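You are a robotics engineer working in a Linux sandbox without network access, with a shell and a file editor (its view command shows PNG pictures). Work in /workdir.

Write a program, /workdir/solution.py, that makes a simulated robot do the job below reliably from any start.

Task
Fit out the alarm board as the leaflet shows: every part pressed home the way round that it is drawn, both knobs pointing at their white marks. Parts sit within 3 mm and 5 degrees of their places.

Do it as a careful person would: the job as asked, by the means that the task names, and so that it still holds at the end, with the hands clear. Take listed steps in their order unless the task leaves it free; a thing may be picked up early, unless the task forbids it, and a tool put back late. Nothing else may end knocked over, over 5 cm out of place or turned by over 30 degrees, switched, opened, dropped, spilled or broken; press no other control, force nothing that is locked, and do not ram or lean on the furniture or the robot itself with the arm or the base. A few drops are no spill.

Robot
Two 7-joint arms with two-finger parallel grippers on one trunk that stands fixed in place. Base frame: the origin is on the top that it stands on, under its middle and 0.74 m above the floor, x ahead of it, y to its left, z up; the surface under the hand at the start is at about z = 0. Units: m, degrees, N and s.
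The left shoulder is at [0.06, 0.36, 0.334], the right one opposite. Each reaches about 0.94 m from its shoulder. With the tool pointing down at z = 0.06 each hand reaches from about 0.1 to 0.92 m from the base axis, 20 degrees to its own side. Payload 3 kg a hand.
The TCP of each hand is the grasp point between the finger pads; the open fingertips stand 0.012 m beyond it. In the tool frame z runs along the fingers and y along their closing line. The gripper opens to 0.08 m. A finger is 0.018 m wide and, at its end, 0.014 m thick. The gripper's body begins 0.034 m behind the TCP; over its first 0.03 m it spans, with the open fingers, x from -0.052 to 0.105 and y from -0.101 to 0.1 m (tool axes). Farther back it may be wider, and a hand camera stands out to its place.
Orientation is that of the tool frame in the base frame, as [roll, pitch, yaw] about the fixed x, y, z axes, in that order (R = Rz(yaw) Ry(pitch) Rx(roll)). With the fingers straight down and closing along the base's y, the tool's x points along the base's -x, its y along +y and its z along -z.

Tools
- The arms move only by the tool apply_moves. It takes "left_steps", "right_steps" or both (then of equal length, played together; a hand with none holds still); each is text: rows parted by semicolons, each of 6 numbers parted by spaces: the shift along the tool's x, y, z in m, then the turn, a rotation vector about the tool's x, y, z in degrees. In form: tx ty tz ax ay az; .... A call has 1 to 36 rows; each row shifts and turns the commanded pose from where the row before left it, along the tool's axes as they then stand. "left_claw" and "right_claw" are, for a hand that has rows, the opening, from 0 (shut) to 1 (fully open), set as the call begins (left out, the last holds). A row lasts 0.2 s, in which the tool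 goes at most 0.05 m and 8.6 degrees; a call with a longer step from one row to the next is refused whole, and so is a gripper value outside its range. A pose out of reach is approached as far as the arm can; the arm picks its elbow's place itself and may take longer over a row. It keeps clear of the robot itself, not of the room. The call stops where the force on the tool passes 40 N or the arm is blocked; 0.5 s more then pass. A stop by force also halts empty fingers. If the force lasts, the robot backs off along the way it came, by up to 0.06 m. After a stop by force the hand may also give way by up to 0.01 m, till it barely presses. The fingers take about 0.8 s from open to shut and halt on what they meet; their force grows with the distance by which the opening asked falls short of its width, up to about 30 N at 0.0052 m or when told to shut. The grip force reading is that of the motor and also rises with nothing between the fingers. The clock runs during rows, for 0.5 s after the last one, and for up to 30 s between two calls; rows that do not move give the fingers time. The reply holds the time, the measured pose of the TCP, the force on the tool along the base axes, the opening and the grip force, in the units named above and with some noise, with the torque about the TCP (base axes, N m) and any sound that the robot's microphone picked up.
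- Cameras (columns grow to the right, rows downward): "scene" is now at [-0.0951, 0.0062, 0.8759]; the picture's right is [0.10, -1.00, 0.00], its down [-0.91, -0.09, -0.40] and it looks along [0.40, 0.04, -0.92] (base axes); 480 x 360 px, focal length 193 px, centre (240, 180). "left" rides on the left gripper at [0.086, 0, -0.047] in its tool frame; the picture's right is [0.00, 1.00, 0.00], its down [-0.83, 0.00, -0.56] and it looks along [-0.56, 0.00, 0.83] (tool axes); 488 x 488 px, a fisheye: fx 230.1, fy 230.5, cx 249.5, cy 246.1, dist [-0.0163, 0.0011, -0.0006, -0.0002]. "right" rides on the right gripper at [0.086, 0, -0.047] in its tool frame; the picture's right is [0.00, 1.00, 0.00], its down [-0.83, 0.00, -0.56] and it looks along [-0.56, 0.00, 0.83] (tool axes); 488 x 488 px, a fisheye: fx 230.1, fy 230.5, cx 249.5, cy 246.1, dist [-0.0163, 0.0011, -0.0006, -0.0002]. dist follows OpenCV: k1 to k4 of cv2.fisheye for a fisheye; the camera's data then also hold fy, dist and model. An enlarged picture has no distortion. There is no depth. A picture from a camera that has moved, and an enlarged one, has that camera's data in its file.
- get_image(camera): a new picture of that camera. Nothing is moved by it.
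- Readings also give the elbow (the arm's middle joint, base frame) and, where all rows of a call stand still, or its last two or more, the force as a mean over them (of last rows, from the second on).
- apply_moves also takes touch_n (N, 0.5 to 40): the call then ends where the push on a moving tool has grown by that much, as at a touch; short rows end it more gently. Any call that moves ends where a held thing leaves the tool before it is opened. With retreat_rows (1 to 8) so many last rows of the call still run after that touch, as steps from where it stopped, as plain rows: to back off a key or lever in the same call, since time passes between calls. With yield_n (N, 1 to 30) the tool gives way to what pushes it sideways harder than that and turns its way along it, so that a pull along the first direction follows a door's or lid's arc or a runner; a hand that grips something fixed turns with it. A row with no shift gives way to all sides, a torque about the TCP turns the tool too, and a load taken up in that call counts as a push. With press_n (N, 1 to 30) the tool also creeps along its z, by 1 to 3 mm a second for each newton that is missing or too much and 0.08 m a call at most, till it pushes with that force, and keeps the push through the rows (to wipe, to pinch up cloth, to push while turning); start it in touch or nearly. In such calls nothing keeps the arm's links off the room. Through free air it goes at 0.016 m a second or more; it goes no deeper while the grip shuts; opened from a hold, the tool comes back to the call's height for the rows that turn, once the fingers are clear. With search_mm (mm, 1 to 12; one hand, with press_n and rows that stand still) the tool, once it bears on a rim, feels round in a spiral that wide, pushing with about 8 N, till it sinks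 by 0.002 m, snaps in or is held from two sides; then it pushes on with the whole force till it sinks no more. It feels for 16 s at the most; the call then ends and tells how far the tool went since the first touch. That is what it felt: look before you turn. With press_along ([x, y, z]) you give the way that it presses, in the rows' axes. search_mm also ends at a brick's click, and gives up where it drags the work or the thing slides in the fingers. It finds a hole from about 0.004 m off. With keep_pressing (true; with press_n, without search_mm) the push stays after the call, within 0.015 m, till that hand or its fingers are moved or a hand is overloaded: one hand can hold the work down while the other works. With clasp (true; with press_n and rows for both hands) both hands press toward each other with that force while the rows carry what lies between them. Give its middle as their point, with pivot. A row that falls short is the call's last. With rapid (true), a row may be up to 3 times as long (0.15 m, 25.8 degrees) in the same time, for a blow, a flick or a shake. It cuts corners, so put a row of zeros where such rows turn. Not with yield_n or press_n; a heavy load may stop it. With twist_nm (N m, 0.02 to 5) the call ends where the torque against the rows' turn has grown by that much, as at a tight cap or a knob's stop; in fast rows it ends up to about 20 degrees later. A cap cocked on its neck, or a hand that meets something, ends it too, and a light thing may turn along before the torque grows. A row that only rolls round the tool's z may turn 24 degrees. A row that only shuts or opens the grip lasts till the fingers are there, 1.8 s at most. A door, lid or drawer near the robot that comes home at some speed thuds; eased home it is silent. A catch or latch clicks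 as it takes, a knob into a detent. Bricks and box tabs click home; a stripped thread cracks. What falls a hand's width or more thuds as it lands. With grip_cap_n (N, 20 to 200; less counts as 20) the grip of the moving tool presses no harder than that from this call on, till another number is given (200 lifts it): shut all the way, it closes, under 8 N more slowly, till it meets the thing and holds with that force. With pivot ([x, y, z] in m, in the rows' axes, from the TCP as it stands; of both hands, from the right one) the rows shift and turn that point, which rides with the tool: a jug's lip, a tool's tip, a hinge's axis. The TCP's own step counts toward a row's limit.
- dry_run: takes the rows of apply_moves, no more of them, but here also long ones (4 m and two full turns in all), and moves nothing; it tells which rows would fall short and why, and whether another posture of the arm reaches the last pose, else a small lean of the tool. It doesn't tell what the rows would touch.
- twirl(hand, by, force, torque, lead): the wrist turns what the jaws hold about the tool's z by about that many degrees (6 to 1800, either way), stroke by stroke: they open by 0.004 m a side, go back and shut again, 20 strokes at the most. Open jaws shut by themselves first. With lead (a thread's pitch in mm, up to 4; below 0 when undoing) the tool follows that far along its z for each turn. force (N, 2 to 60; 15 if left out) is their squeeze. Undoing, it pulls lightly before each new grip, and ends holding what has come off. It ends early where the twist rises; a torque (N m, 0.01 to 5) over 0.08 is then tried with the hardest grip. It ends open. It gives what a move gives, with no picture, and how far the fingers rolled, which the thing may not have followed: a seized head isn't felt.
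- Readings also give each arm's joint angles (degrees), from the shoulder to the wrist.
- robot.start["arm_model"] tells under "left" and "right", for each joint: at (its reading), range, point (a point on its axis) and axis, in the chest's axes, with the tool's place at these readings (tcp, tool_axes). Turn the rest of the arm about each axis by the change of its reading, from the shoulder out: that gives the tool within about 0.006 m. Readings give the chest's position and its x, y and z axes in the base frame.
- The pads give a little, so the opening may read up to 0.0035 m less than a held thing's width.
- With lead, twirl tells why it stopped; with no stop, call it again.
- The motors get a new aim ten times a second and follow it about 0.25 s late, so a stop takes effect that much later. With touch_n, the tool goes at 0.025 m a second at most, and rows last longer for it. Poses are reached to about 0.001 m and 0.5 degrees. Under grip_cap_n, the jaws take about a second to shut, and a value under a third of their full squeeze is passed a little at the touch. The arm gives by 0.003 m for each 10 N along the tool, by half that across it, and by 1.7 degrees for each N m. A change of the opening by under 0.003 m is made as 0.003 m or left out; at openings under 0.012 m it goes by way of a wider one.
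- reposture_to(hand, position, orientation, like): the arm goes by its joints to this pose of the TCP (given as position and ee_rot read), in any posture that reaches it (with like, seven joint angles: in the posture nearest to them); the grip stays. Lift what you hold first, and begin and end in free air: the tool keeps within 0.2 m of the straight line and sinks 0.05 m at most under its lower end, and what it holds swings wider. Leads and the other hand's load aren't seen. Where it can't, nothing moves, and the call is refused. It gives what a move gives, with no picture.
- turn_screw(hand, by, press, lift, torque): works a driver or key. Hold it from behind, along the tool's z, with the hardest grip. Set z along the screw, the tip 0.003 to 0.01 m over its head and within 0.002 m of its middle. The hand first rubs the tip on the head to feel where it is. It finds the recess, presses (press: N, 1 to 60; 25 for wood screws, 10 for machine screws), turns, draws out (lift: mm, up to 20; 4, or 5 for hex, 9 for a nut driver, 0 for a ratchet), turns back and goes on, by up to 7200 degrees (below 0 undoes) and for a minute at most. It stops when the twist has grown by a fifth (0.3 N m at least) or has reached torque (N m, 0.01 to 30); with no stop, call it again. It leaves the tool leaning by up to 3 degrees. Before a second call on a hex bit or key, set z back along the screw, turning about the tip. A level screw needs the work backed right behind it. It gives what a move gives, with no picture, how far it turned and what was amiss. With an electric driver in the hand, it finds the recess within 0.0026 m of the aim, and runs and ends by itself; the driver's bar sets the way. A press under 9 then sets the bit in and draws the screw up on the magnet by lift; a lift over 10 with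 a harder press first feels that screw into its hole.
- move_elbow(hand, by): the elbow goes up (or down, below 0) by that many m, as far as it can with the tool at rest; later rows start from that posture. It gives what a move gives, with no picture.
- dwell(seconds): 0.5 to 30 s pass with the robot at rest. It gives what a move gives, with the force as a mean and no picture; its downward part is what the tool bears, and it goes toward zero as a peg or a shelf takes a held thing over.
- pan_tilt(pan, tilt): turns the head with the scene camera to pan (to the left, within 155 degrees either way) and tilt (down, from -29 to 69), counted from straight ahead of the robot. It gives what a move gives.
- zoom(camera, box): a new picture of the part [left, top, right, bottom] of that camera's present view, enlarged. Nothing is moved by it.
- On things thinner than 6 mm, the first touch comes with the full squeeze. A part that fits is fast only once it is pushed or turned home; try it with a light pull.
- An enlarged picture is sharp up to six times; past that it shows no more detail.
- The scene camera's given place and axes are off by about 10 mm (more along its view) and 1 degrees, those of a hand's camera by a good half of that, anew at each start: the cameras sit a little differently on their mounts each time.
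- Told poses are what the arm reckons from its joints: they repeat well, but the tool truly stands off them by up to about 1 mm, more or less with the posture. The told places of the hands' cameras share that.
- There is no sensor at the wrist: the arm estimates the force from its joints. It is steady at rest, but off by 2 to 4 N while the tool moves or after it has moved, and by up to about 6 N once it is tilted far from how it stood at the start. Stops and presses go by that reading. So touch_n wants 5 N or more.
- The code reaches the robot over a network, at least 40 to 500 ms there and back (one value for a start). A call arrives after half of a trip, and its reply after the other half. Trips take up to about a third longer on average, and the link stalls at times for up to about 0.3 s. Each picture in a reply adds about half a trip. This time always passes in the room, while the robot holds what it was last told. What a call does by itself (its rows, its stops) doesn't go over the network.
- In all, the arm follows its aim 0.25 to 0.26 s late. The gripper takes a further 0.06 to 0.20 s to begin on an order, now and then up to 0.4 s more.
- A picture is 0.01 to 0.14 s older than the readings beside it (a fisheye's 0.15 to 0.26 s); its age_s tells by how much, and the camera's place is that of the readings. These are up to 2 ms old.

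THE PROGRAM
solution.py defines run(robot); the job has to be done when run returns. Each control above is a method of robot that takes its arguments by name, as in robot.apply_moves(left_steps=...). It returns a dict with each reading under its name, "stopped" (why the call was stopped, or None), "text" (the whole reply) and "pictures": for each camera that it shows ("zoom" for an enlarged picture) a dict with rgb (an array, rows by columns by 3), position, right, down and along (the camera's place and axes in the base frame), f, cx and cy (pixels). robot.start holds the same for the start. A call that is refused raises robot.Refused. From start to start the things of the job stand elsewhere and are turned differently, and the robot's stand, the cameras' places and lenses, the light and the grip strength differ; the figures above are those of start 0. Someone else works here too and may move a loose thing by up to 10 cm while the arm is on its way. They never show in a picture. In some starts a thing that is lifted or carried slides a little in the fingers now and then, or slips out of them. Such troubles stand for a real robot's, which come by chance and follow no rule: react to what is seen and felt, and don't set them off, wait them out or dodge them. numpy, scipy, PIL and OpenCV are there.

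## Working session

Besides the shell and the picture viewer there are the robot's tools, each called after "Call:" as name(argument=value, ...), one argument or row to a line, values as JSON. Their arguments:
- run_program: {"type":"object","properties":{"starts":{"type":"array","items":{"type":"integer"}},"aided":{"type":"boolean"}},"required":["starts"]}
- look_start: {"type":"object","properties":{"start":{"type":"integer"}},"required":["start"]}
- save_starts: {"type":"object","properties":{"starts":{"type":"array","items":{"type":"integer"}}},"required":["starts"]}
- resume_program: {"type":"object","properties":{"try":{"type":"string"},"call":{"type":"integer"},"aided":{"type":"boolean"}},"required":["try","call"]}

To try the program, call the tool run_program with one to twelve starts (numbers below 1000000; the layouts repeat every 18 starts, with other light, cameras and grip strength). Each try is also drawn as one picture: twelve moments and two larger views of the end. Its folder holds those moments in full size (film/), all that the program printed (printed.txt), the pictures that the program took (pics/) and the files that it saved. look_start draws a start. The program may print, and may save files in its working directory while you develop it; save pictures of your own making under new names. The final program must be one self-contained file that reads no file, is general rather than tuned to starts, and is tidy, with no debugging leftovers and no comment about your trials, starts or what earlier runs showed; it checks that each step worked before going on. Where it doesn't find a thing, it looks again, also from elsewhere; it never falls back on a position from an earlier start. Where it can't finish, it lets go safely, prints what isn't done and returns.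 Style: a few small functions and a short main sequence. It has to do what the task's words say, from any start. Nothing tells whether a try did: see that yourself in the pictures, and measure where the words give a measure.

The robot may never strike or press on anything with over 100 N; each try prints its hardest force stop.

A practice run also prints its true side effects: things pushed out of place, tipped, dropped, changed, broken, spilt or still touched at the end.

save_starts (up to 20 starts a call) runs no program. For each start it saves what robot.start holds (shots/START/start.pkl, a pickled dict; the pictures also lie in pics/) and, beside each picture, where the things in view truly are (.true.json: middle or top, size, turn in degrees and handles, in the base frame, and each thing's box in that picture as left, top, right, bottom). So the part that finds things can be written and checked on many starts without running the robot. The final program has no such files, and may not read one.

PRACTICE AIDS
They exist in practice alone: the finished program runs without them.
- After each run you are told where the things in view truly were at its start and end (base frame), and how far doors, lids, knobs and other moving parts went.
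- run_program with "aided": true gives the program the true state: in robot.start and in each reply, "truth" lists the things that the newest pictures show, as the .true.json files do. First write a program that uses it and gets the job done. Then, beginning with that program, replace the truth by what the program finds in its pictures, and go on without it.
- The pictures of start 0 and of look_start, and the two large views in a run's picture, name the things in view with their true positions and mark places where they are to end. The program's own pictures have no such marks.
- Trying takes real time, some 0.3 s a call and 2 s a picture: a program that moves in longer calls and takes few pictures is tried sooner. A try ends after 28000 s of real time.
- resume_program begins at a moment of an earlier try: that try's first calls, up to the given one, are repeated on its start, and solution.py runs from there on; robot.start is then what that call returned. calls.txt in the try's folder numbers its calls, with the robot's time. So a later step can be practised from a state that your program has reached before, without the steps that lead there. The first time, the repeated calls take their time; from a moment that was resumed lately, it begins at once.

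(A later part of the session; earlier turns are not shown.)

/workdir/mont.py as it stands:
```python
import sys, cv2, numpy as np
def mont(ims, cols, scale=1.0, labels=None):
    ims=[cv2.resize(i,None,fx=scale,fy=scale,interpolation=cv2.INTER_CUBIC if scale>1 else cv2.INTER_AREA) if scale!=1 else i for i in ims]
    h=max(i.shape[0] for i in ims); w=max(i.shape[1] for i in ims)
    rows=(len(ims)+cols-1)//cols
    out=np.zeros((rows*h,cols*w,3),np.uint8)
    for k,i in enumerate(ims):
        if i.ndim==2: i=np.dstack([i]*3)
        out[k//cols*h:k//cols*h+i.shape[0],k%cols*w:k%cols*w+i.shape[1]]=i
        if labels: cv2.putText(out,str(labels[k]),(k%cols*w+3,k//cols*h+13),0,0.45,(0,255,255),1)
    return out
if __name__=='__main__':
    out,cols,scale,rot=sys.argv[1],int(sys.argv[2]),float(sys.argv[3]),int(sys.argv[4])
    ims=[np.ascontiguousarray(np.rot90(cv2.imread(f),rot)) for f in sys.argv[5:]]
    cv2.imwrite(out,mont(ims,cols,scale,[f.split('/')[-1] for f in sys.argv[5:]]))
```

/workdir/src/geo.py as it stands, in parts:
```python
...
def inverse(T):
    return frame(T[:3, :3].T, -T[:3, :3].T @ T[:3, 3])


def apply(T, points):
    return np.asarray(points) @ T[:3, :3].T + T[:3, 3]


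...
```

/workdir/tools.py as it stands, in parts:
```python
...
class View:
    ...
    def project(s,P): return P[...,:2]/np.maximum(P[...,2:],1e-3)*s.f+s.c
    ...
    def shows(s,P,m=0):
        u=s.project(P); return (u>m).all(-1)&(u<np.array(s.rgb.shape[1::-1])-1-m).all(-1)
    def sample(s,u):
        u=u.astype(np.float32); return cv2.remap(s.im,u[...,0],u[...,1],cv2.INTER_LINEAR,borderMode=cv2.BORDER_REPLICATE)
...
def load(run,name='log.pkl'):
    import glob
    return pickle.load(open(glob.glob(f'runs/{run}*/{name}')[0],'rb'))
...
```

```bash
cd /workdir && grep -v '^STOP' runs/010_start0/printed.txt | sed -e 's/| .*hardest press of base, trunk or arm so far: \([0-9]*\) N.*/ARM\1/' | cut -c1-210 | sed -e "s/\[.left_mean force.*//" -e "s/\[.left joints.*//" -e "s/\[.right joints.*//"; cat runs/010_start0/calls.txt | cut -c1-150 | head -30
```

```text
===== memory chip [0.337, 0.282, 0.011] 8.0
[0.07499549 0.07503513]
at t 15.9 d [-0.3 -0.1 -6.9] [0.2 0.2 0.1] F [-0.1, 0.0, 1.6] w 0.0244 0.0 |  | ["stopped in row 1 (left hand): the force on the tool changed by as much as was asked; the commanded pose now lies on the row's li
grip t 17.0 d [-0.3 -0.  -6.8] [0.2 0.1 0.1] F [-0.3, 0.0, 0.6] w 0.0 21.3 |  | [] 
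lift t 18.5 d [  0.2   0.6 -80.5] [-0.1 -0.1 -0.1] F [-1.5, -0.5, -0.2] w 0.0 21.1 |  | [] 
touch (3, 0) t 30.1 d [-2.9 -0.4  0.2] [ 0.2 -0.3 -0.2] F [-0.9, 0.0, 1.2] w 0.0 21.3 |  | ["stopped in row 11 (left hand): the force on the tool changed by as much as was asked; the commanded pose now lies on 
  up t 31.1 d [ -2.7  -0.3 -11.4] [ 0.3 -0.3 -0.2] F [-0.9, -0.3, -0.2] w 0.0 21.2 |  | [] 
touch (0, 3) t 35.4 d [0.2 2.6 0.2] [-0.3  0.1 -0.2] F [-0.7, -0.3, 0.8] w 0.0 20.7 |  | ["stopped in row 11 (left hand): the force on the tool changed by as much as was asked; the commanded pose now lies on th
  up t 36.4 d [  0.6   2.5 -11.3] [-0.3  0.1 -0.2] F [-0.7, 0.0, 0.3] w 0.0 21.4 |  | [] 
touch (0, 2) t 40.5 d [0.2 2.4 0.1] [0.2 0.2 0.3] F [-1.4, -0.6, 1.3] w 0.0 20.8 |  | ["stopped in row 11 (left hand): the force on the tool changed by as much as was asked; the commanded pose now lies on the r
  up t 41.6 d [  0.    2.8 -11.7] [0.2 0.2 0.3] F [-1.1, -1.1, -0.4] w 0.0 20.5 |  | [] 
touch (0, 1) t 45.7 d [-0.2  0.6  0. ] [ 0.1 -0.2  0.1] F [-1.6, -0.9, 0.4] w 0.0 20.6 |  | ["stopped in row 11 (left hand): the force on the tool changed by as much as was asked; the commanded pose now lies on
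  up t 46.8 d [ -0.2   0.8 -10.9] [ 0.2 -0.2  0.1] F [-0.2, 0.3, -0.1] w 0.0 20.8 |  | [] 
touch (0, 0) t 51.2 d [-0.1  0.3  0.1] [-0.   0.3  0.1] F [-1.3, -1.0, 0.4] w 0.0 20.4 |  | ["stopped in row 11 (left hand): the force on the tool changed by as much as was asked; the commanded pose now lies on
press 10 t 53.4 d [-0.1  0.3  0.4] [-0.   0.3  0.1] F [-2.8, 1.7, 8.9] w 0.0 21.3 |  | [] 
press 20 t 55.7 d [0.  0.2 0.7] [-0.   0.3  0.1] F [-4.3, 4.8, 20.0] w 0.0 21.3 |  | [] 
press 30 t 57.9 d [0.  0.2 1. ] [0.1 0.3 0.1] F [-6.2, 7.9, 31.8] w 0.0 20.9 |  | [] 
open t 60.2 d [-0.1 -0.1  0.3] [-0.   0.3  0.1] F [-1.6, -0.5, 0.3] w 0.022 0.1 |  | [] 
{'name': 'memory chip', 'centre': [0.337, 0.282, 0.011], 'size': [0.037, 0.014, 0.012], 'yaw': 8.0, 'tilt': 0, 'foot_top_z': [0.005, 0.017]}
===== controller module [0.328, 0.233, 0.014] -90.0
[0.06613306 0.06617994]
no ik left [0.328  0.233  0.1055]
at t 70.4 d [ 0.   0.2 -0.4] [-0.2  0.4  0. ] F [-0.9, 0.7, -0.6] w 0.029 0.1 |  | [] 
grip t 71.6 d [ 0.   0.1 -0.4] [-0.2  0.4  0. ] F [-1.2, 0.6, -0.7] w 0.0181 29.6 |  | [] 
lift t 73.8 d [  0.    0.  -79.8] [-0.2 -0.1 -0.1] F [-0.9, 0.5, 0.4] w 0.0181 30.0 |  | [] 
touch (0, 2) t 82.3 d [-0.   2.1 -6.9] [ 0.1 -0.1  0. ] F [-0.6, -1.1, 0.3] w 0.0181 30.0 |  | ["stopped in row 7 (left hand): the force on the tool changed by as much as was asked; the commanded pose now lies 
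  up t 83.4 d [ -0.1   2.5 -18.6] [ 0.  -0.1 -0. ] F [-1.1, -0.7, -1.1] w 0.0181 29.7 |  | [] 
touch (0, 0) t 86.7 d [-0.2  0.7 -8. ] [-0.1 -0.1 -0.1] F [-0.6, 2.4, 2.2] w 0.0181 29.8 |  | ["stopped in row 6 (left hand): the force on the tool changed by as much as was asked; the commanded pose now lies o
press 10 t 88.9 d [ 0.2  0.9 -7.1] [-0.1  0.1  0. ] F [-1.3, 4.7, 9.9] w 0.0181 29.8 |  | [] 
press 20 t 91.2 d [-0.3  0.6 -6.3] [-0.1  0.3 -0.1] F [-2.2, 8.2, 18.6] w 0.0181 29.5 |  | [] 
press 30 t 93.4 d [-0.8  0.5  0. ] [-0.  -0.3 -0.1] F [-2.1, 11.7, 29.8] w 0.0181 30.0 |  | ['heard: snap'] 
open t 95.6 d [-0.8  0.9 -0.1] [-0.  -0.4 -0.2] F [-0.8, -0.2, -0.1] w 0.0272 0.1 |  | [] 
{'name': 'controller module', 'centre': [0.206, 0.003, 0.023], 'size': [0.045, 0.019, 0.017], 'yaw': 16.0, 'tilt': 0, 'foot_top_z': [0.015, 0.032]}
===== round siren [0.325, -0.199, 0.017] -35.0
[0.04643216 0.04645075]
no ik right [ 0.325 -0.199  0.106]
at t 105.2 d [-0.2 -0.5  0.3] [ 0.1  0.2 -0.2] F [-0.3, -1.1, 0.5] w 0.0325 0.1 |  | [] 
grip t 106.3 d [-0.2 -0.5  0.3] [ 0.1  0.2 -0.2] F [-0.4, -1.0, 0.5] w 0.0221 30.5 |  | [] 
lift t 108.1 d [  0.1   0.4 -79.3] [ 0.3 -0.1  0.1] F [1.5, 0.3, 0.3] w 0.0221 30.6 |  | [] 
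touch (0, 0) t 114.6 d [-0.4 -0.1 -6. ] [-0.  -0.1 -0. ] F [-0.2, 0.0, 0.7] w 0.0221 30.3 |  | ["stopped in row 8 (right hand): the force on the tool changed by as much as was asked; the commanded pose now lies
press 10 t 116.8 d [-1.   0.4 -5.5] [-0.  -0.2 -0. ] F [1.1, -0.2, 9.2] w 0.0221 29.4 |  | [] 
press 20 t 119.1 d [-1.   0.   0.2] [-0.2 -0.2  0.1] F [-2.1, -2.7, 20.8] w 0.0221 30.0 |  | ['heard: snap'] 
press 30 t 121.3 d [-1.2  0.1  0.3] [-0.1 -0.3 -0. ] F [-4.4, -5.7, 29.9] w 0.0223 29.9 |  | [] 
open t 124.0 d [-0.6 -0.9  0.6] [-0.2 -0.4  0.1] F [-0.8, 0.3, -0.2] w 0.0311 0.1 |  | [] 
{'name': 'round siren', 'centre': [0.342, 0.04, 0.027], 'size': [0.023, 0.023, 0.023], 'yaw': 16.0, 'tilt': 0, 'foot_top_z': [0.015, 0.038]}
===== display module [0.398, 0.256, 0.014] -90.0
[0.01217946 0.01208976]
at t 135.3 d [-0.4  0.3 -0.6] [-0.1 -0.2  0.3] F [-0.2, -0.2, -0.9] w 0.0461 0.1 |  | [] 
grip t 137.0 d [-0.4  0.3 -0.6] [-0.1 -0.2  0.3] F [0.0, -0.3, -0.9] w 0.0349 30.4 |  | [] 
lift t 138.5 d [  0.    0.8 -79.5] [ 0.2 -0.1 -0.3] F [-1.3, -0.1, -0.4] w 0.0349 30.5 |  | [] 
touch (0, 0) t 147.8 d [-0.2  0.4 -8.4] [-0.2  0.2  0. ] F [-1.3, -0.6, -0.4] w 0.0349 30.0 |  | ["stopped in row 5 (left hand): the force on the tool changed by as much as was asked; the commanded pose now lie
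press 10 t 150.0 d [ 0.3 -0.4 -5.9] [-0.1  0.2  0.1] F [-5.3, 4.7, 12.1] w 0.0349 29.6 |  | [] 
press 20 t 152.3 d [-0.1 -0.3  0.3] [-0.   0.1  0.1] F [-4.4, 6.3, 16.7] w 0.0349 30.2 |  | ['heard: snap'] 
press 30 t 154.5 d [ 0.1 -0.4  1.8] [-0.1  0.2  0. ] F [-6.8, 9.1, 28.6] w 0.0349 30.1 |  | [] 
open t 156.7 d [ 0.1 -1.1  1.5] [-0.2  0.2  0. ] F [-1.0, -0.2, -1.0] w 0.044 0.2 |  | [] 
{'name': 'display module', 'centre': [0.209, 0.052, 0.023], 'size': [0.08, 0.036, 0.017], 'yaw': 16.0, 'tilt': 0, 'foot_top_z': [0.015, 0.032]}
===== smoke sensor [0.392, -0.21, 0.017] -82.0
[3.07356792e-03 6.15140634e-08]
at t 167.2 d [-0.   0.9  0.2] [-0.1 -0.2  0.2] F [1.8, 0.2, 1.3] w 0.0311 0.0 |  | [] 
grip t 168.4 d [-0.   0.9  0.2] [-0.1 -0.2  0.2] F [2.1, 0.4, 1.4] w 0.0209 29.7 |  | [] 
lift t 169.9 d [ -0.3  -0.7 -80.1] [ 0.   0.2 -0.3] F [0.8, 0.2, 0.8] w 0.0209 30.2 |  | [] 
touch (0, 0) t 176.3 d [ 0.2  0.2 -5.4] [ 0.1  0.1 -0.3] F [-0.8, 0.3, 1.1] w 0.0209 29.5 |  | ["stopped in row 7 (right hand): the force on the tool changed by as much as was asked; the commanded pose now lies
press 10 t 178.6 d [ 0.1  0.3 -5.2] [ 0.1  0.3 -0.3] F [-2.4, -2.9, 8.4] w 0.0209 29.7 |  | [] 
press 20 t 180.8 d [0.3 0.4 1.1] [-0.1 -0.6 -0.2] F [0.7, -2.6, 10.1] w 0.0209 29.7 |  | ['heard: snap'] 
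press 30 t 183.1 d [0.3 0.3 1.4] [-0.1 -0.3 -0.2] F [-4.4, -10.0, 29.0] w 0.0209 30.2 |  | [] 
open t 184.8 d [0.1 0.6 1.6] [-0.2 -0.3 -0.2] F [1.2, -0.2, 1.6] w 0.03 0.0 |  | [] 
{'name': 'smoke sensor', 'centre': [0.33, 0.086, 0.027], 'size': [0.033, 0.022, 0.024], 'yaw': 16.0, 'tilt': 0, 'foot_top_z': [0.015, 0.039]}
===== motion sensor [0.406, -0.139, 0.019] 168.0
[7.05481605e-08 6.43154844e-08]
at t 195.9 d [-0.1 -0.1 -0.1] [ 0.  0. -0.] F [0.0, 0.4, 2.6] w 0.0349 0.3 |  | [] 
grip t 197.2 d [-0.2 -0.2  0. ] [-0.1  0.  -0. ] F [1.5, -0.8, 2.5] w 0.0238 30.1 |  | [] 
lift t 198.6 d [  0.8   0.  -79.5] [-0.   0.1 -0. ] F [-1.0, 0.4, 0.8] w 0.0238 29.9 |  | [] 
touch (0, 0) t 207.9 d [ 0.9  0.2 -4.5] [0.  0.  0.1] F [-0.5, 1.0, 1.0] w 0.0238 30.1 |  | ["stopped in row 8 (right hand): the force on the tool changed by as much as was asked; the commanded pose now lies on
press 10 t 210.1 d [ 1.1  0.1 -0.8] [-0.1 -0.   0.2] F [0.9, -2.8, 8.9] w 0.0238 30.3 |  | [] 
press 20 t 212.4 d [ 1.  -0.2  0.4] [-0.3  0.1  0.2] F [-0.8, -6.7, 19.1] w 0.0238 30.0 |  | ['heard: snap'] 
press 30 t 214.7 d [ 1.  -0.2  0.5] [-0.1  0.1  0.3] F [-3.2, -10.4, 29.3] w 0.0239 30.2 |  | [] 
open t 216.9 d [0.8 0.1 0.7] [0.1 0.2 0.3] F [-0.9, 0.1, 2.6] w 0.0329 0.0 |  | [] 
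{'name': 'motion sensor', 'centre': [0.281, 0.073, 0.029], 'size': [0.033, 0.025, 0.028], 'yaw': 15.0, 'tilt': 0, 'foot_top_z': [0.015, 0.043]}
===== pointer knob [0.244, 0.283, 0.013] -166.0
[0.17766771 0.17753402 0.17760187 0.17755937]
no ik left [0.244 0.283 0.101]
at t 225.7 d [  43.1   97.1 -156.8] [ -0.   -0.1 -36. ] F [-1.2, -0.4, 0.0] w 0.03 0.0 |  | [] ['left hand out of reach, approached as far as the arm can', "left joints allow a turn about the tool's z of"]
grip t 226.9 d [  43.4   97.1 -155.8] [ -0.   -0.1 -36. ] F [-1.2, 0.2, -0.3] w 0.0 23.0 |  | [] 
lift t 227.8 d [  43.4   97.1 -155.8] [ -0.   -0.1 -36. ] F [-1.1, 0.1, -0.1] w 0.0 23.5 |  | [] ['left hand out of reach, approached as far as the arm can', "left joints allow a turn about the tool's z of"]
touch (0, 2) t 237.2 d [-2.3 -0.1 -4.8] [-0.3 -0.1 -0. ] F [-0.7, -0.5, 0.5] w 0.0 23.4 |  | ["stopped in row 9 (left hand): the force on the tool changed by as much as was asked; the commanded pose now lies on
  up t 238.2 d [ -2.4   0.1 -17.1] [-0.3  0.  -0. ] F [-1.1, -0.7, -0.9] w 0.0 23.5 |  | [] 
touch (0, 0) t 242.0 d [ 0.3  0.1 -4.7] [ 0.2  0.1 -0. ] F [-0.7, -0.3, 0.0] w 0.0 23.8 |  | ["stopped in row 8 (left hand): the force on the tool changed by as much as was asked; the commanded pose now lies on
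press 10 t 244.2 d [ 0.3  0.1 -4.7] [ 0.2  0.1 -0. ] F [-1.4, 2.6, 8.1] w 0.0 23.7 |  | [] 
press 20 t 246.6 d [ 0.3  0.1 -4.7] [ 0.2  0.1 -0. ] F [-2.5, 6.5, 19.4] w 0.0 23.2 |  | [] 
press 30 t 248.9 d [ 0.3  0.1 -4.7] [ 0.2  0.1 -0. ] F [-3.6, 10.6, 30.5] w 0.0 24.1 |  | [] 
open t 251.3 d [ 0.3  0.5 -4.7] [ 0.2  0.1 -0. ] F [-1.1, -0.3, -0.2] w 0.028 0.1 |  | [] 
{'name': 'pointer knob', 'centre': [0.243, 0.284, 0.013], 'size': [0.02, 0.02, 0.016], 'yaw': -166.0, 'tilt': 0, 'foot_top_z': [0.005, 0.021]}
===== red key top [0.234, -0.319, 0.011] -30.0
[0.24389541 0.2437246  0.2445745  0.24446484]
no ik right [ 0.234 -0.319  0.099]
at t 262.6 d [   9.  -107.5 -165.9] [-0.   2.5 33.2] F [0.5, 0.7, 2.0] w 0.0259 0.0 ARM570
grip t 263.8 d [   9.4 -107.3 -165.6] [-0.   2.6 33.2] F [0.3, 0.8, 2.4] w 0.0 23.1 ARM570
lift t 264.6 d [  10.2 -106.8 -165.1] [-0.   2.9 33.3] F [0.9, 0.7, 3.3] w 0.0 23.3 ARM570
touch (0, 2) t 271.1 d [-2.  -0.7 -3.5] [-0.2 -0.2 -0. ] F [-0.3, -0.5, 3.5] w 0.0 23.4 ARM570
  up t 272.2 d [ -1.4  -0.5 -15.6] [-0.2 -0.2 -0. ] F [0.3, 0.6, 2.1] w 0.0 23.1 ARM570
touch (0, 0) t 276.1 d [-0.7  0.1 -3.3] [0.2 0.  0. ] F [1.3, 1.8, 1.9] w 0.0 23.0 ARM570
press 10 t 278.4 d [-0.7  0.1 -3.3] [0.2 0.  0. ] F [-0.1, -0.9, 10.6] w 0.0 22.7 ARM570
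press 20 t 280.7 d [-0.7  0.1 -3.3] [0.2 0.  0. ] F [-1.8, -3.5, 19.5] w 0.0 22.8 ARM570
press 30 t 282.9 d [-0.7  0.1 -3.3] [ 0.3  0.  -0. ] F [-3.8, -6.6, 30.6] w 0.0 23.8 ARM570
open t 285.4 d [-0.8  0.1 -3.2] [0.2 0.  0. ] F [0.2, 1.4, 0.5] w 0.0239 0.1 ARM570
{'name': 'red key top', 'centre': [0.234, -0.319, 0.011], 'size': [0.016, 0.016, 0.012], 'yaw': -30.0, 'tilt': 0, 'foot_top_z': [0.005, 0.017]}
1 1.4 s apply_moves
2 2.9 s apply_moves
3 4.3 s reposture_to
4 6.2 s reposture_to
5 7.4 s pan_tilt
6 7.5 s zoom
7 12.9 s reposture_to
8 14.4 s apply_moves
9 15.9 s apply_moves
10 17.0 s apply_moves
11 18.5 s apply_moves
12 18.6 s zoom
13 25.6 s reposture_to
14 27.1 s apply_moves
15 30.1 s apply_moves
16 31.1 s apply_moves
17 32.4 s apply_moves
18 35.4 s apply_moves
19 36.4 s apply_moves
20 37.7 s apply_moves
21 40.5 s apply_moves
22 41.6 s apply_moves
23 42.8 s apply_moves
24 45.7 s apply_moves
25 46.8 s apply_moves
26 48.1 s apply_moves
27 48.2 s zoom
28 51.2 s apply_moves
29 53.4 s apply_moves
30 55.7 s apply_moves
```

```bash
cd /workdir
cat > t4.py <<'E'
from tools import *
import glob,json
ims=[];lab=[]
X,Y=np.meshgrid(np.arange(1.0,-0.2,-0.003),np.arange(0.95,-0.95,-0.003),indexing='ij')
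for d in sorted(glob.glob('runs/009_*'))[:9]:
    L=pickle.load(open(d+'/log.pkl','rb')); n=d.split('start')[1]
    p=pickle.load(open(f'shots/{n}/start.pkl','rb'))['pictures']['scene']; p['cam']='scene'
    out=None
    for q in (p,L[0]):
        v=View(q); P=apply(inverse(v.told),np.dstack([X,Y,0*X])); im=v.sample(v.project(P)); m=v.shows(P)
        out=im*m[...,None] if out is None else np.where(m[...,None],im,out)
    out=np.ascontiguousarray(out[...,::-1].astype(np.uint8))
    for x in np.arange(0,1,0.2):
        for y in np.arange(-0.8,0.9,0.2): cv2.drawMarker(out,(int((0.95-y)/0.003),int((1-x)/0.003)),(0,255,255),0,5)
    ims.append(out); lab.append(n)
cv2.imwrite('tmp/a.png',mont(ims,3,1,lab))
E
python3 t4.py
```

```text
(no output)
```

View /workdir/tmp/a.png

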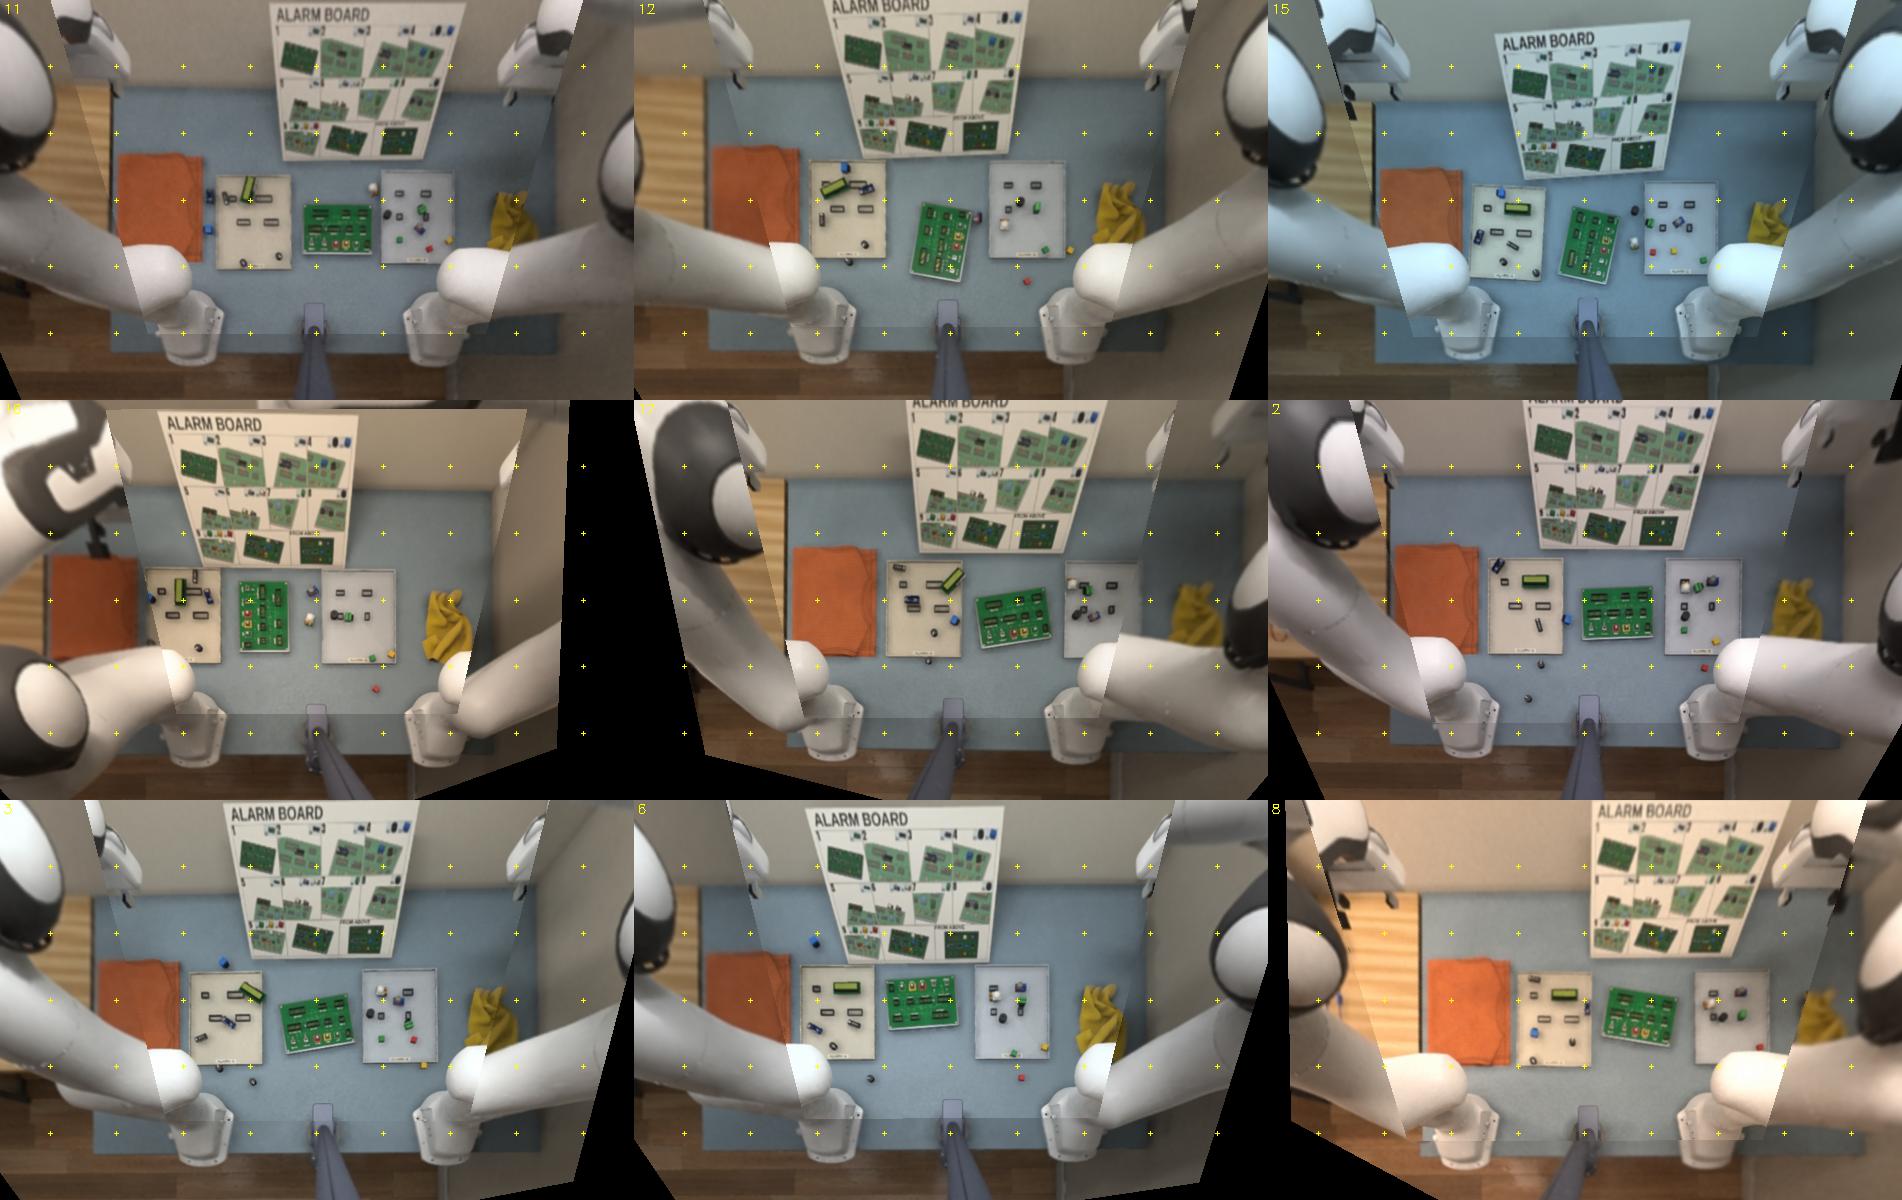

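```bash
cd /workdir
cat > t4.py <<'E'
from tools import *
L=load('010')
def g(p): return np.ascontiguousarray(np.rot90((255*(p['rgb'][...,::-1]/255.)**0.7).astype(np.uint8),2))
S=[p for p in L if p['tag'].split()[0] in('hover','pressed') and p['width']>0.005]+[p for p in L if p['tag'] in('hover red key top','own round siren')]
cv2.imwrite('tmp/a.png',mont([g(p) for p in S],4,1,[p['tag'] for p in S]))
E
python3 t4.py; ls runs/005_start0 runs/005_start0/pics
```

```text
runs/005_start0:
calls.txt
film
film.png
log.pkl
pics
printed.txt
solution.py

runs/005_start0/pics:
000_left.json
000_left.png
000_right.json
000_right.png
000_scene.json
000_scene.png
003_zoom.json
003_zoom.png
008_zoom.json
008_zoom.png
009_zoom.json
009_zoom.png
011_zoom.json
011_zoom.png
012_zoom.json
012_zoom.png
015_zoom.json
015_zoom.png
016_zoom.json
016_zoom.png
```

View /workdir/tmp/a.png

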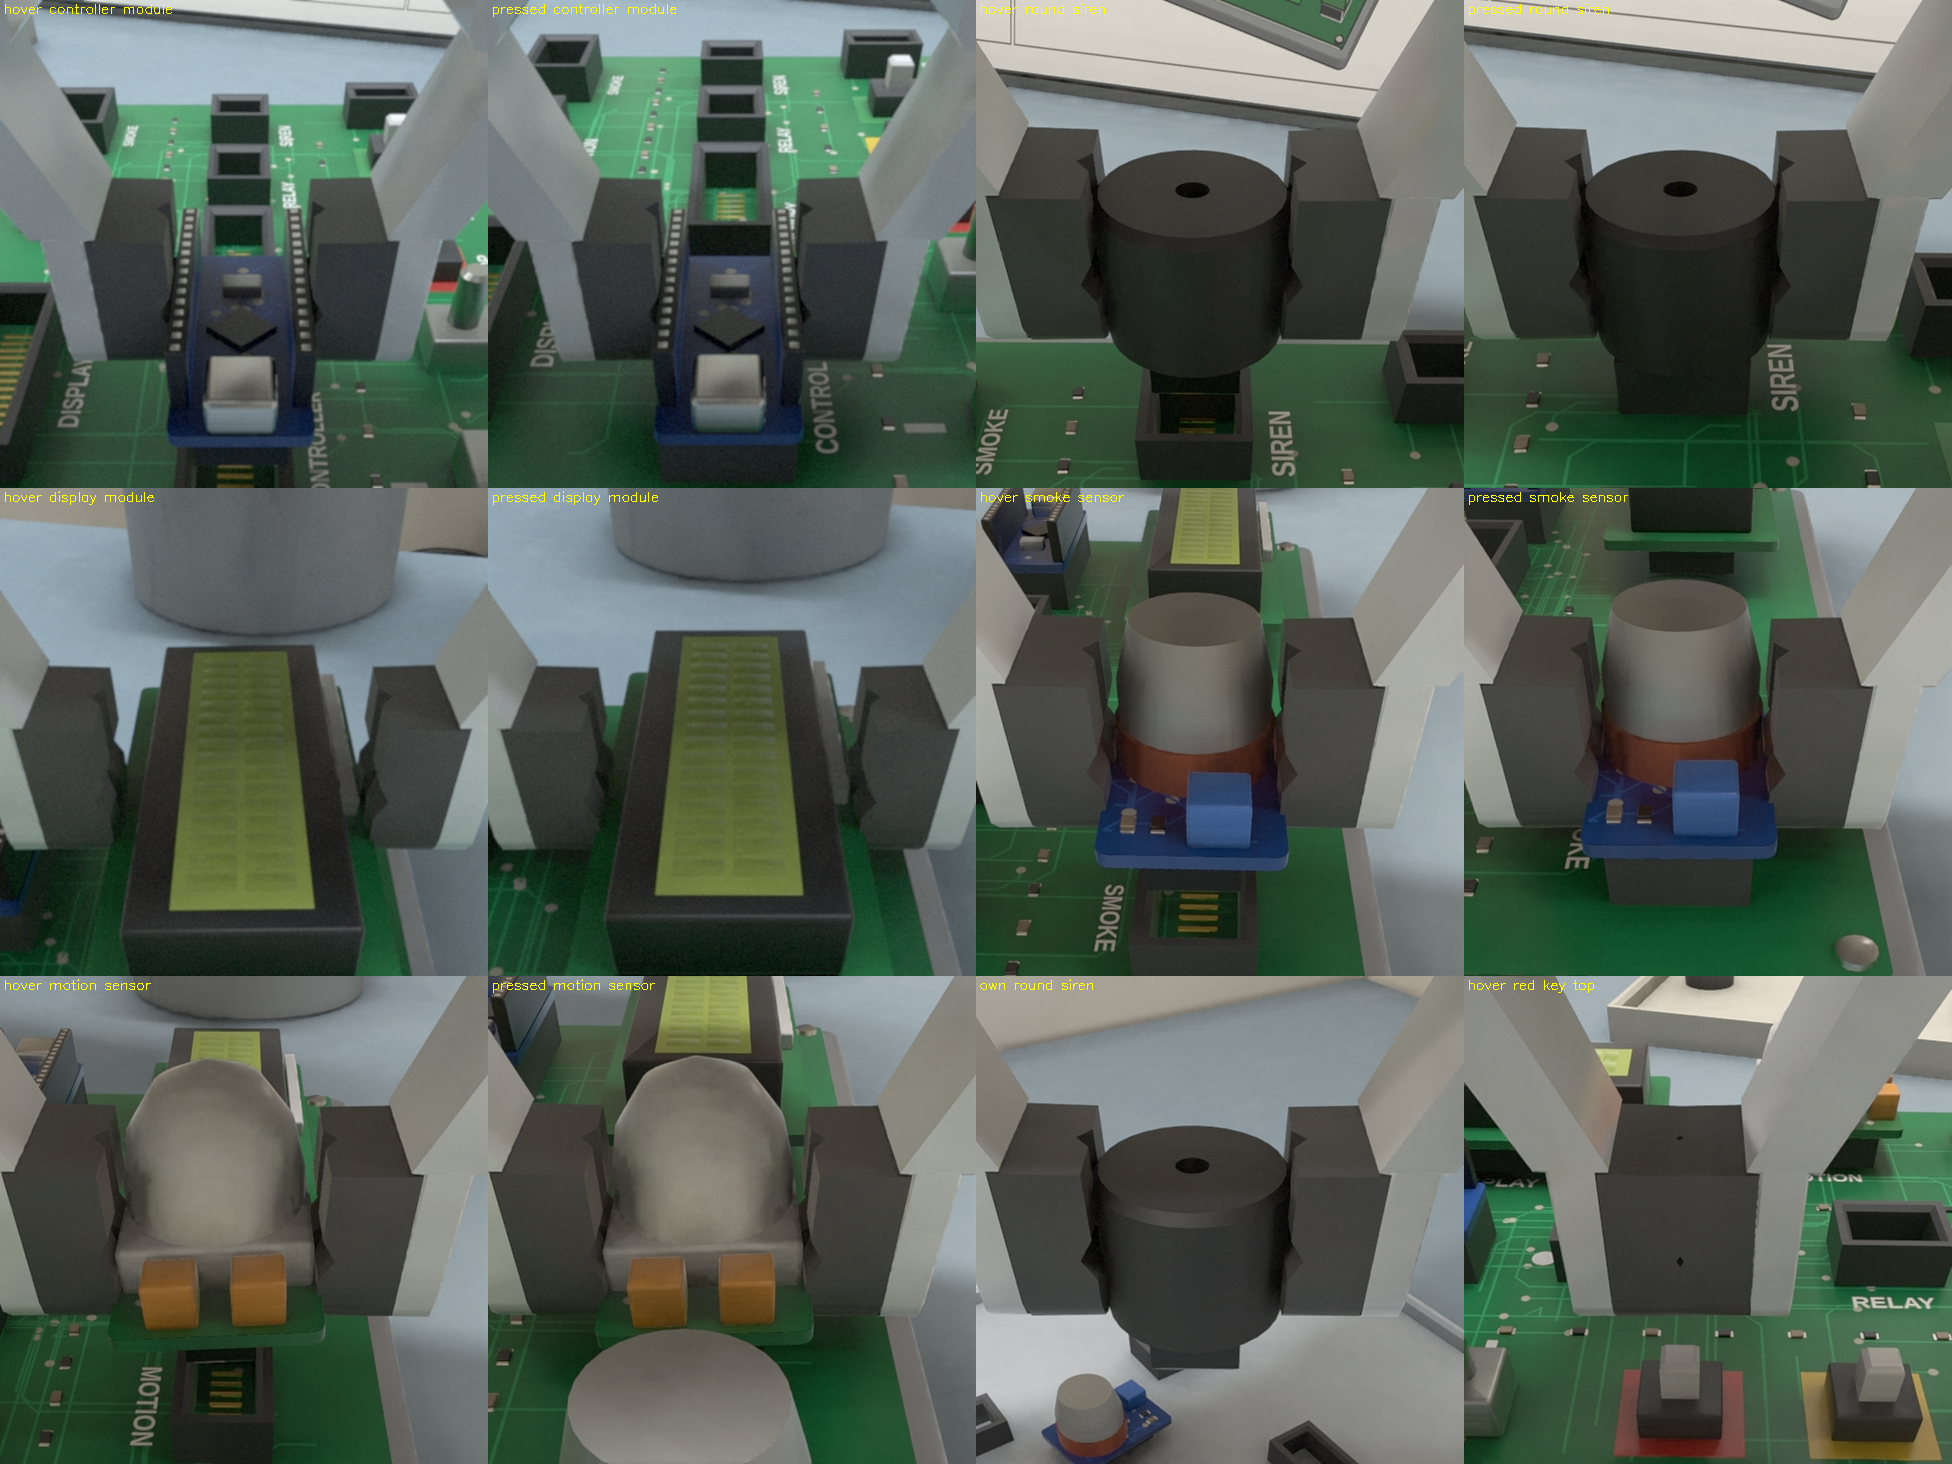

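```bash
cd /workdir && cat > t4.py <<'E'
from tools import *
L=load('005')
print([(p['tag'],p['cam'],p['f'],p.get('width')) for p in L])
cv2.imwrite('tmp/a.png',mont([p['rgb'][...,::-1] for p in L],4,1,[p['tag'] for p in L]))
E
python3 t4.py; sed -n '/^def run/,$p' runs/005_start0/solution.py; cat runs/005_start0/printed.txt | cut -c1-200
```

```text
[('', 'scene', 487.9, None), ('hand', 'right', 458.1, 0.0799), ('hand', 'right', 1209.3, 0.0799), ('hand', 'right', 458.1, 0.0799), ('hand', 'right', 1209.3, 0.0799), ('hand', 'right', 1243.0, 0.0799), ('hand', 'left', 669.7, 0.0204)]
def run(robot):
    b=Bot(robot)
    b.go('left',[0.45,0.5,0.35],D); b.go('right',[0.45,-0.45,0.35],D)
    b.pic('scene',[150,110,340,240])
    T=dict(b.truth)
    P=np.array([0.33,0.10,0.25])
    b.go('left',P,D)
    R=Rz(90)@Ry(-45)@D
    b.go('right',[0.33,-0.2,0.27],R)
    b.shot('right',P+[0,0,0.06],90,'hand'); b.shot('right',P+[0,0,0.02],42,'hand')
    b.go('left',P,Rz(-90)@D)
    b.shot('right',P+[0,0,0.06],90,'hand'); b.shot('right',P+[0,0,0.02],42,'hand')
    b.go('left',P,D,claw=0.25)
    b.shot('right',P+[0,0,0.0],42,'hand'); b.shot('left',P,60,'hand')
    b.go('left',[0.45,0.5,0.35],D)
    b.go('right',[0.42,-0.35,0.2],D)
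    # tilt probing on the bare table
    for a in (0,-30,-45,-55,-65,10,20,30,40):
        R=Rz(-90)@Ry(a)@D if a<=0 else Rz(90)@Ry(a)@D
        X=np.array([0.58,-0.42,0.08])
        if a==10: b.go('right',X+[0,0,0.05],D)
        b.go('right',X,R,claw=0.3)
        r=b.go('right',X-[0,0,0.085],R,ds=0.004,still=0,touch_n=6)
        print(a,r['right_position'],r['right_ee_rot'],r['right_contact_force'],r['right_moment'],r['right_joint angles'])
        b.go('right',X,R)
    b.save()
STOP stopped in row 19 (right hand): the force on the tool changed by as much as was asked; the commanded pose now lies on the row's line, as far along as the tool got
0 [0.5807, -0.4189, 0.0127] [-179.9, 0.2, 90.2] [1.1, 0.3, 1.3] [-0.14, 0.07, 0.23] [-27.4, 34.0, 17.4, 128.5, -28.3, 21.2, 103.7]
STOP stopped in row 19 (right hand): the force on the tool changed by as much as was asked; the commanded pose now lies on the row's line, as far along as the tool got
-30 [0.5803, -0.4197, 0.0156] [179.9, 30.1, 90.1] [0.3, 0.1, 3.2] [-0.15, 0.1, 0.15] [46.9, 46.1, -43.4, 129.1, 0.5, 20.5, 101.3]
STOP stopped in row 14 (right hand): the force on the tool changed by as much as was asked; the commanded pose now lies on the row's line, as far along as the tool got
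-45 [0.5803, -0.4205, 0.033] [-179.9, 44.9, 90.2] [0.9, 1.0, 1.2] [-0.09, 0.0, 0.32] [65.3, 61.2, -55.9, 127.3, 11.3, 28.3, 100.0]
STOP stopped in row 9 (right hand): the force on the tool changed by as much as was asked; the commanded pose now lies on the row's line, as far along as the tool got
-55 [0.5798, -0.4198, 0.0506] [179.9, 55.1, 89.8] [1.5, 2.2, 2.3] [-0.18, -0.05, 0.15] [73.5, 71.1, -61.1, 125.8, 14.1, 34.9, 101.2]
STOP stopped in row 5 (right hand): the force on the tool changed by as much as was asked; the commanded pose now lies on the row's line, as far along as the tool got
-65 [0.5806, -0.42, 0.0692] [-179.3, 64.6, 90.9] [2.0, 0.2, 0.6] [-0.19, -0.06, 0.15] [77.7, 77.4, -63.8, 124.3, 10.5, 40.2, 104.6]
STOP stopped in row 19 (right hand): the force on the tool changed by as much as was asked; the commanded pose now lies on the row's line, as far along as the tool got
10 [0.5801, -0.4194, 0.0141] [179.9, -10.0, -90.0] [0.2, -1.6, 3.5] [0.09, 0.19, 0.06] [4.3, 32.2, -9.6, 129.9, -15.7, 18.4, -79.0]
STOP stopped in row 19 (right hand): the force on the tool changed by as much as was asked; the commanded pose now lies on the row's line, as far along as the tool got
20 [0.5815, -0.4187, 0.015] [-180.0, -19.9, -90.0] [0.1, 0.5, 1.8] [-0.05, 0.02, 0.12] [13.4, 33.5, -17.1, 128.4, -29.9, 21.7, -62.9]
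STOP stopped in row 19 (right hand): the force on the tool changed by as much as was asked; the commanded pose now lies on the row's line, as far along as the tool got
30 [0.5805, -0.4197, 0.0155] [-179.8, -30.2, -89.8] [0.5, 0.5, 2.8] [0.03, -0.09, 0.3] [20.4, 35.3, -21.8, 126.5, -41.7, 27.3, -49.5]
STOP stopped in row 19 (right hand): the force on the tool changed by as much as was asked; the commanded pose now lies on the row's line, as far along as the tool got
40 [0.5797, -0.4198, 0.0156] [-179.8, -40.2, -90.0] [0.2, 0.8, 1.4] [-0.02, -0.13, 0.19] [25.4, 37.7, -23.5, 124.1, -49.0, 35.3, -40.0]
```

View /workdir/tmp/a.png

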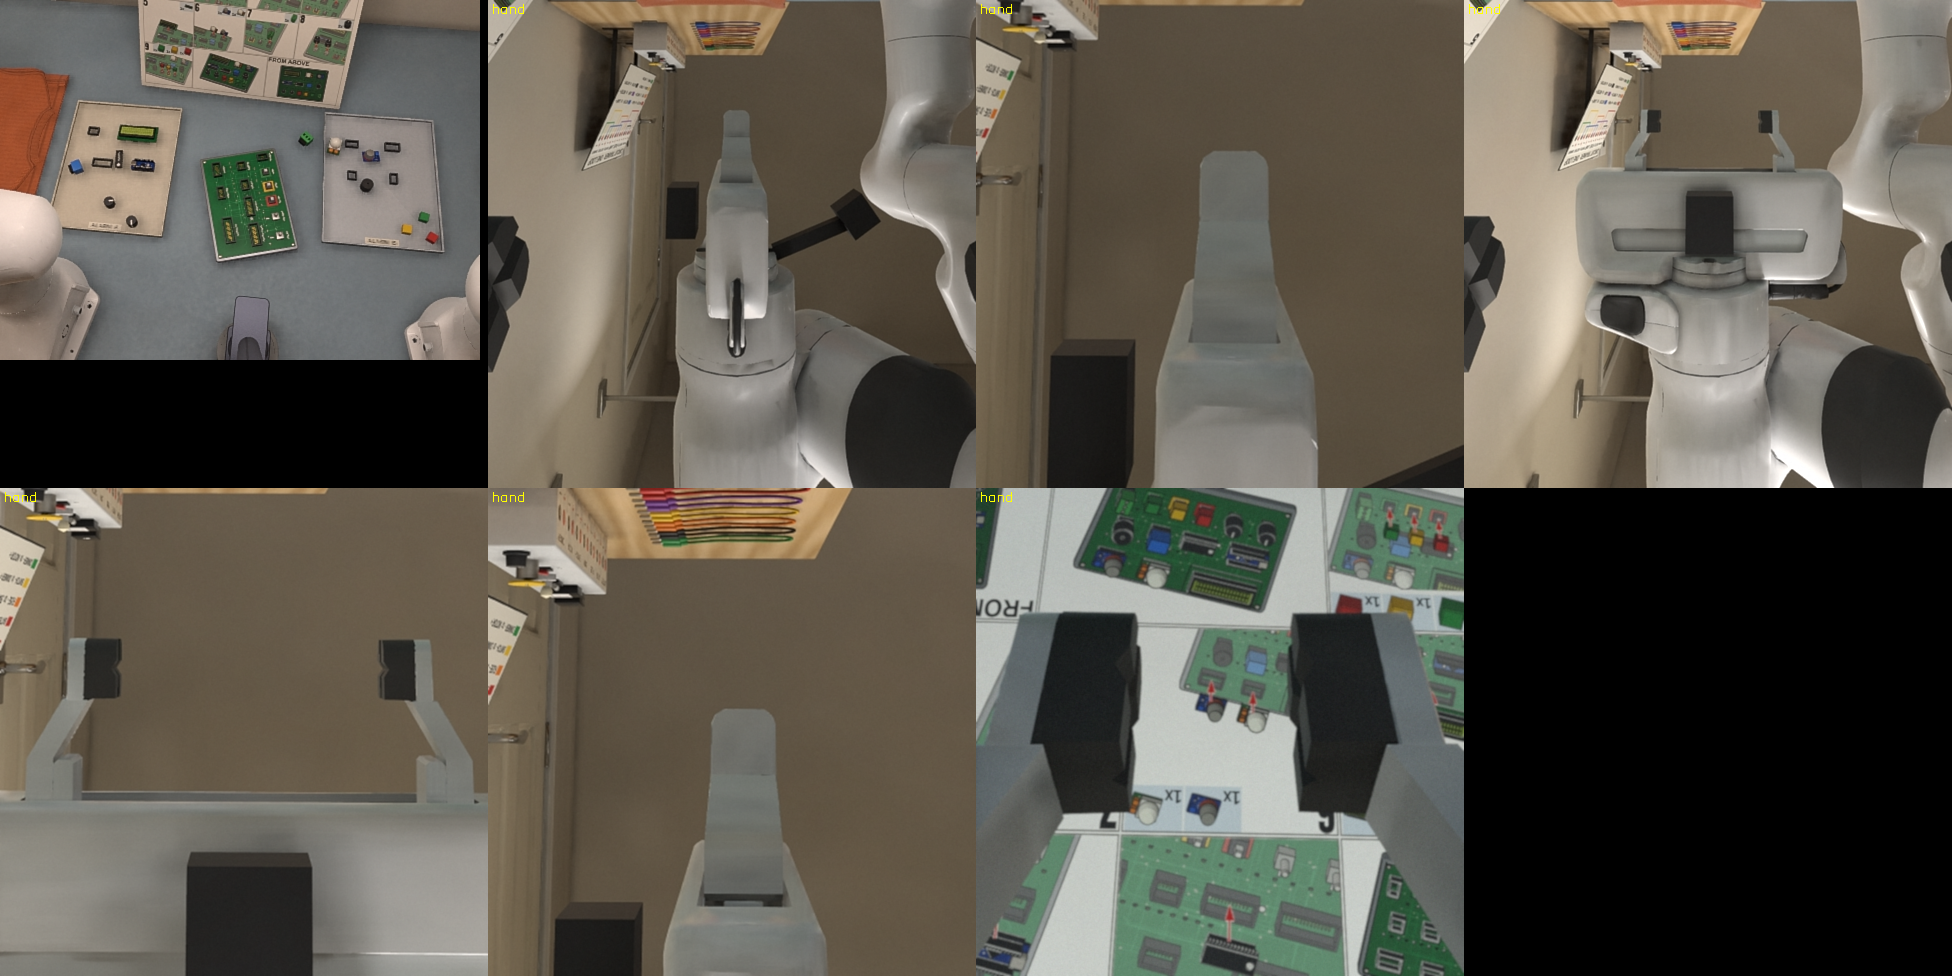

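```bash
cd /workdir
cat > t4.py <<'E'
from tools import *
import glob
ims=[];lab=[]
for d in sorted(glob.glob('runs/009_*')):
    L=pickle.load(open(d+'/log.pkl','rb')); n=d.split('start')[1]
    S=[p for p in L if p['tag']=='survey']
    if n in('11','15','16','8'): 
        S=[S[i] for i in (1,2,4,5)] if len(S)==6 else S[:2]+S[-2:]
        ims+=[np.rot90(p['rgb'][...,::-1],2) for p in S]; lab+=[n+p['cam'] for p in S]
cv2.imwrite('tmp/a.png',mont(ims,4,1,lab))
E
python3 t4.py
```

```text
(no output)
```

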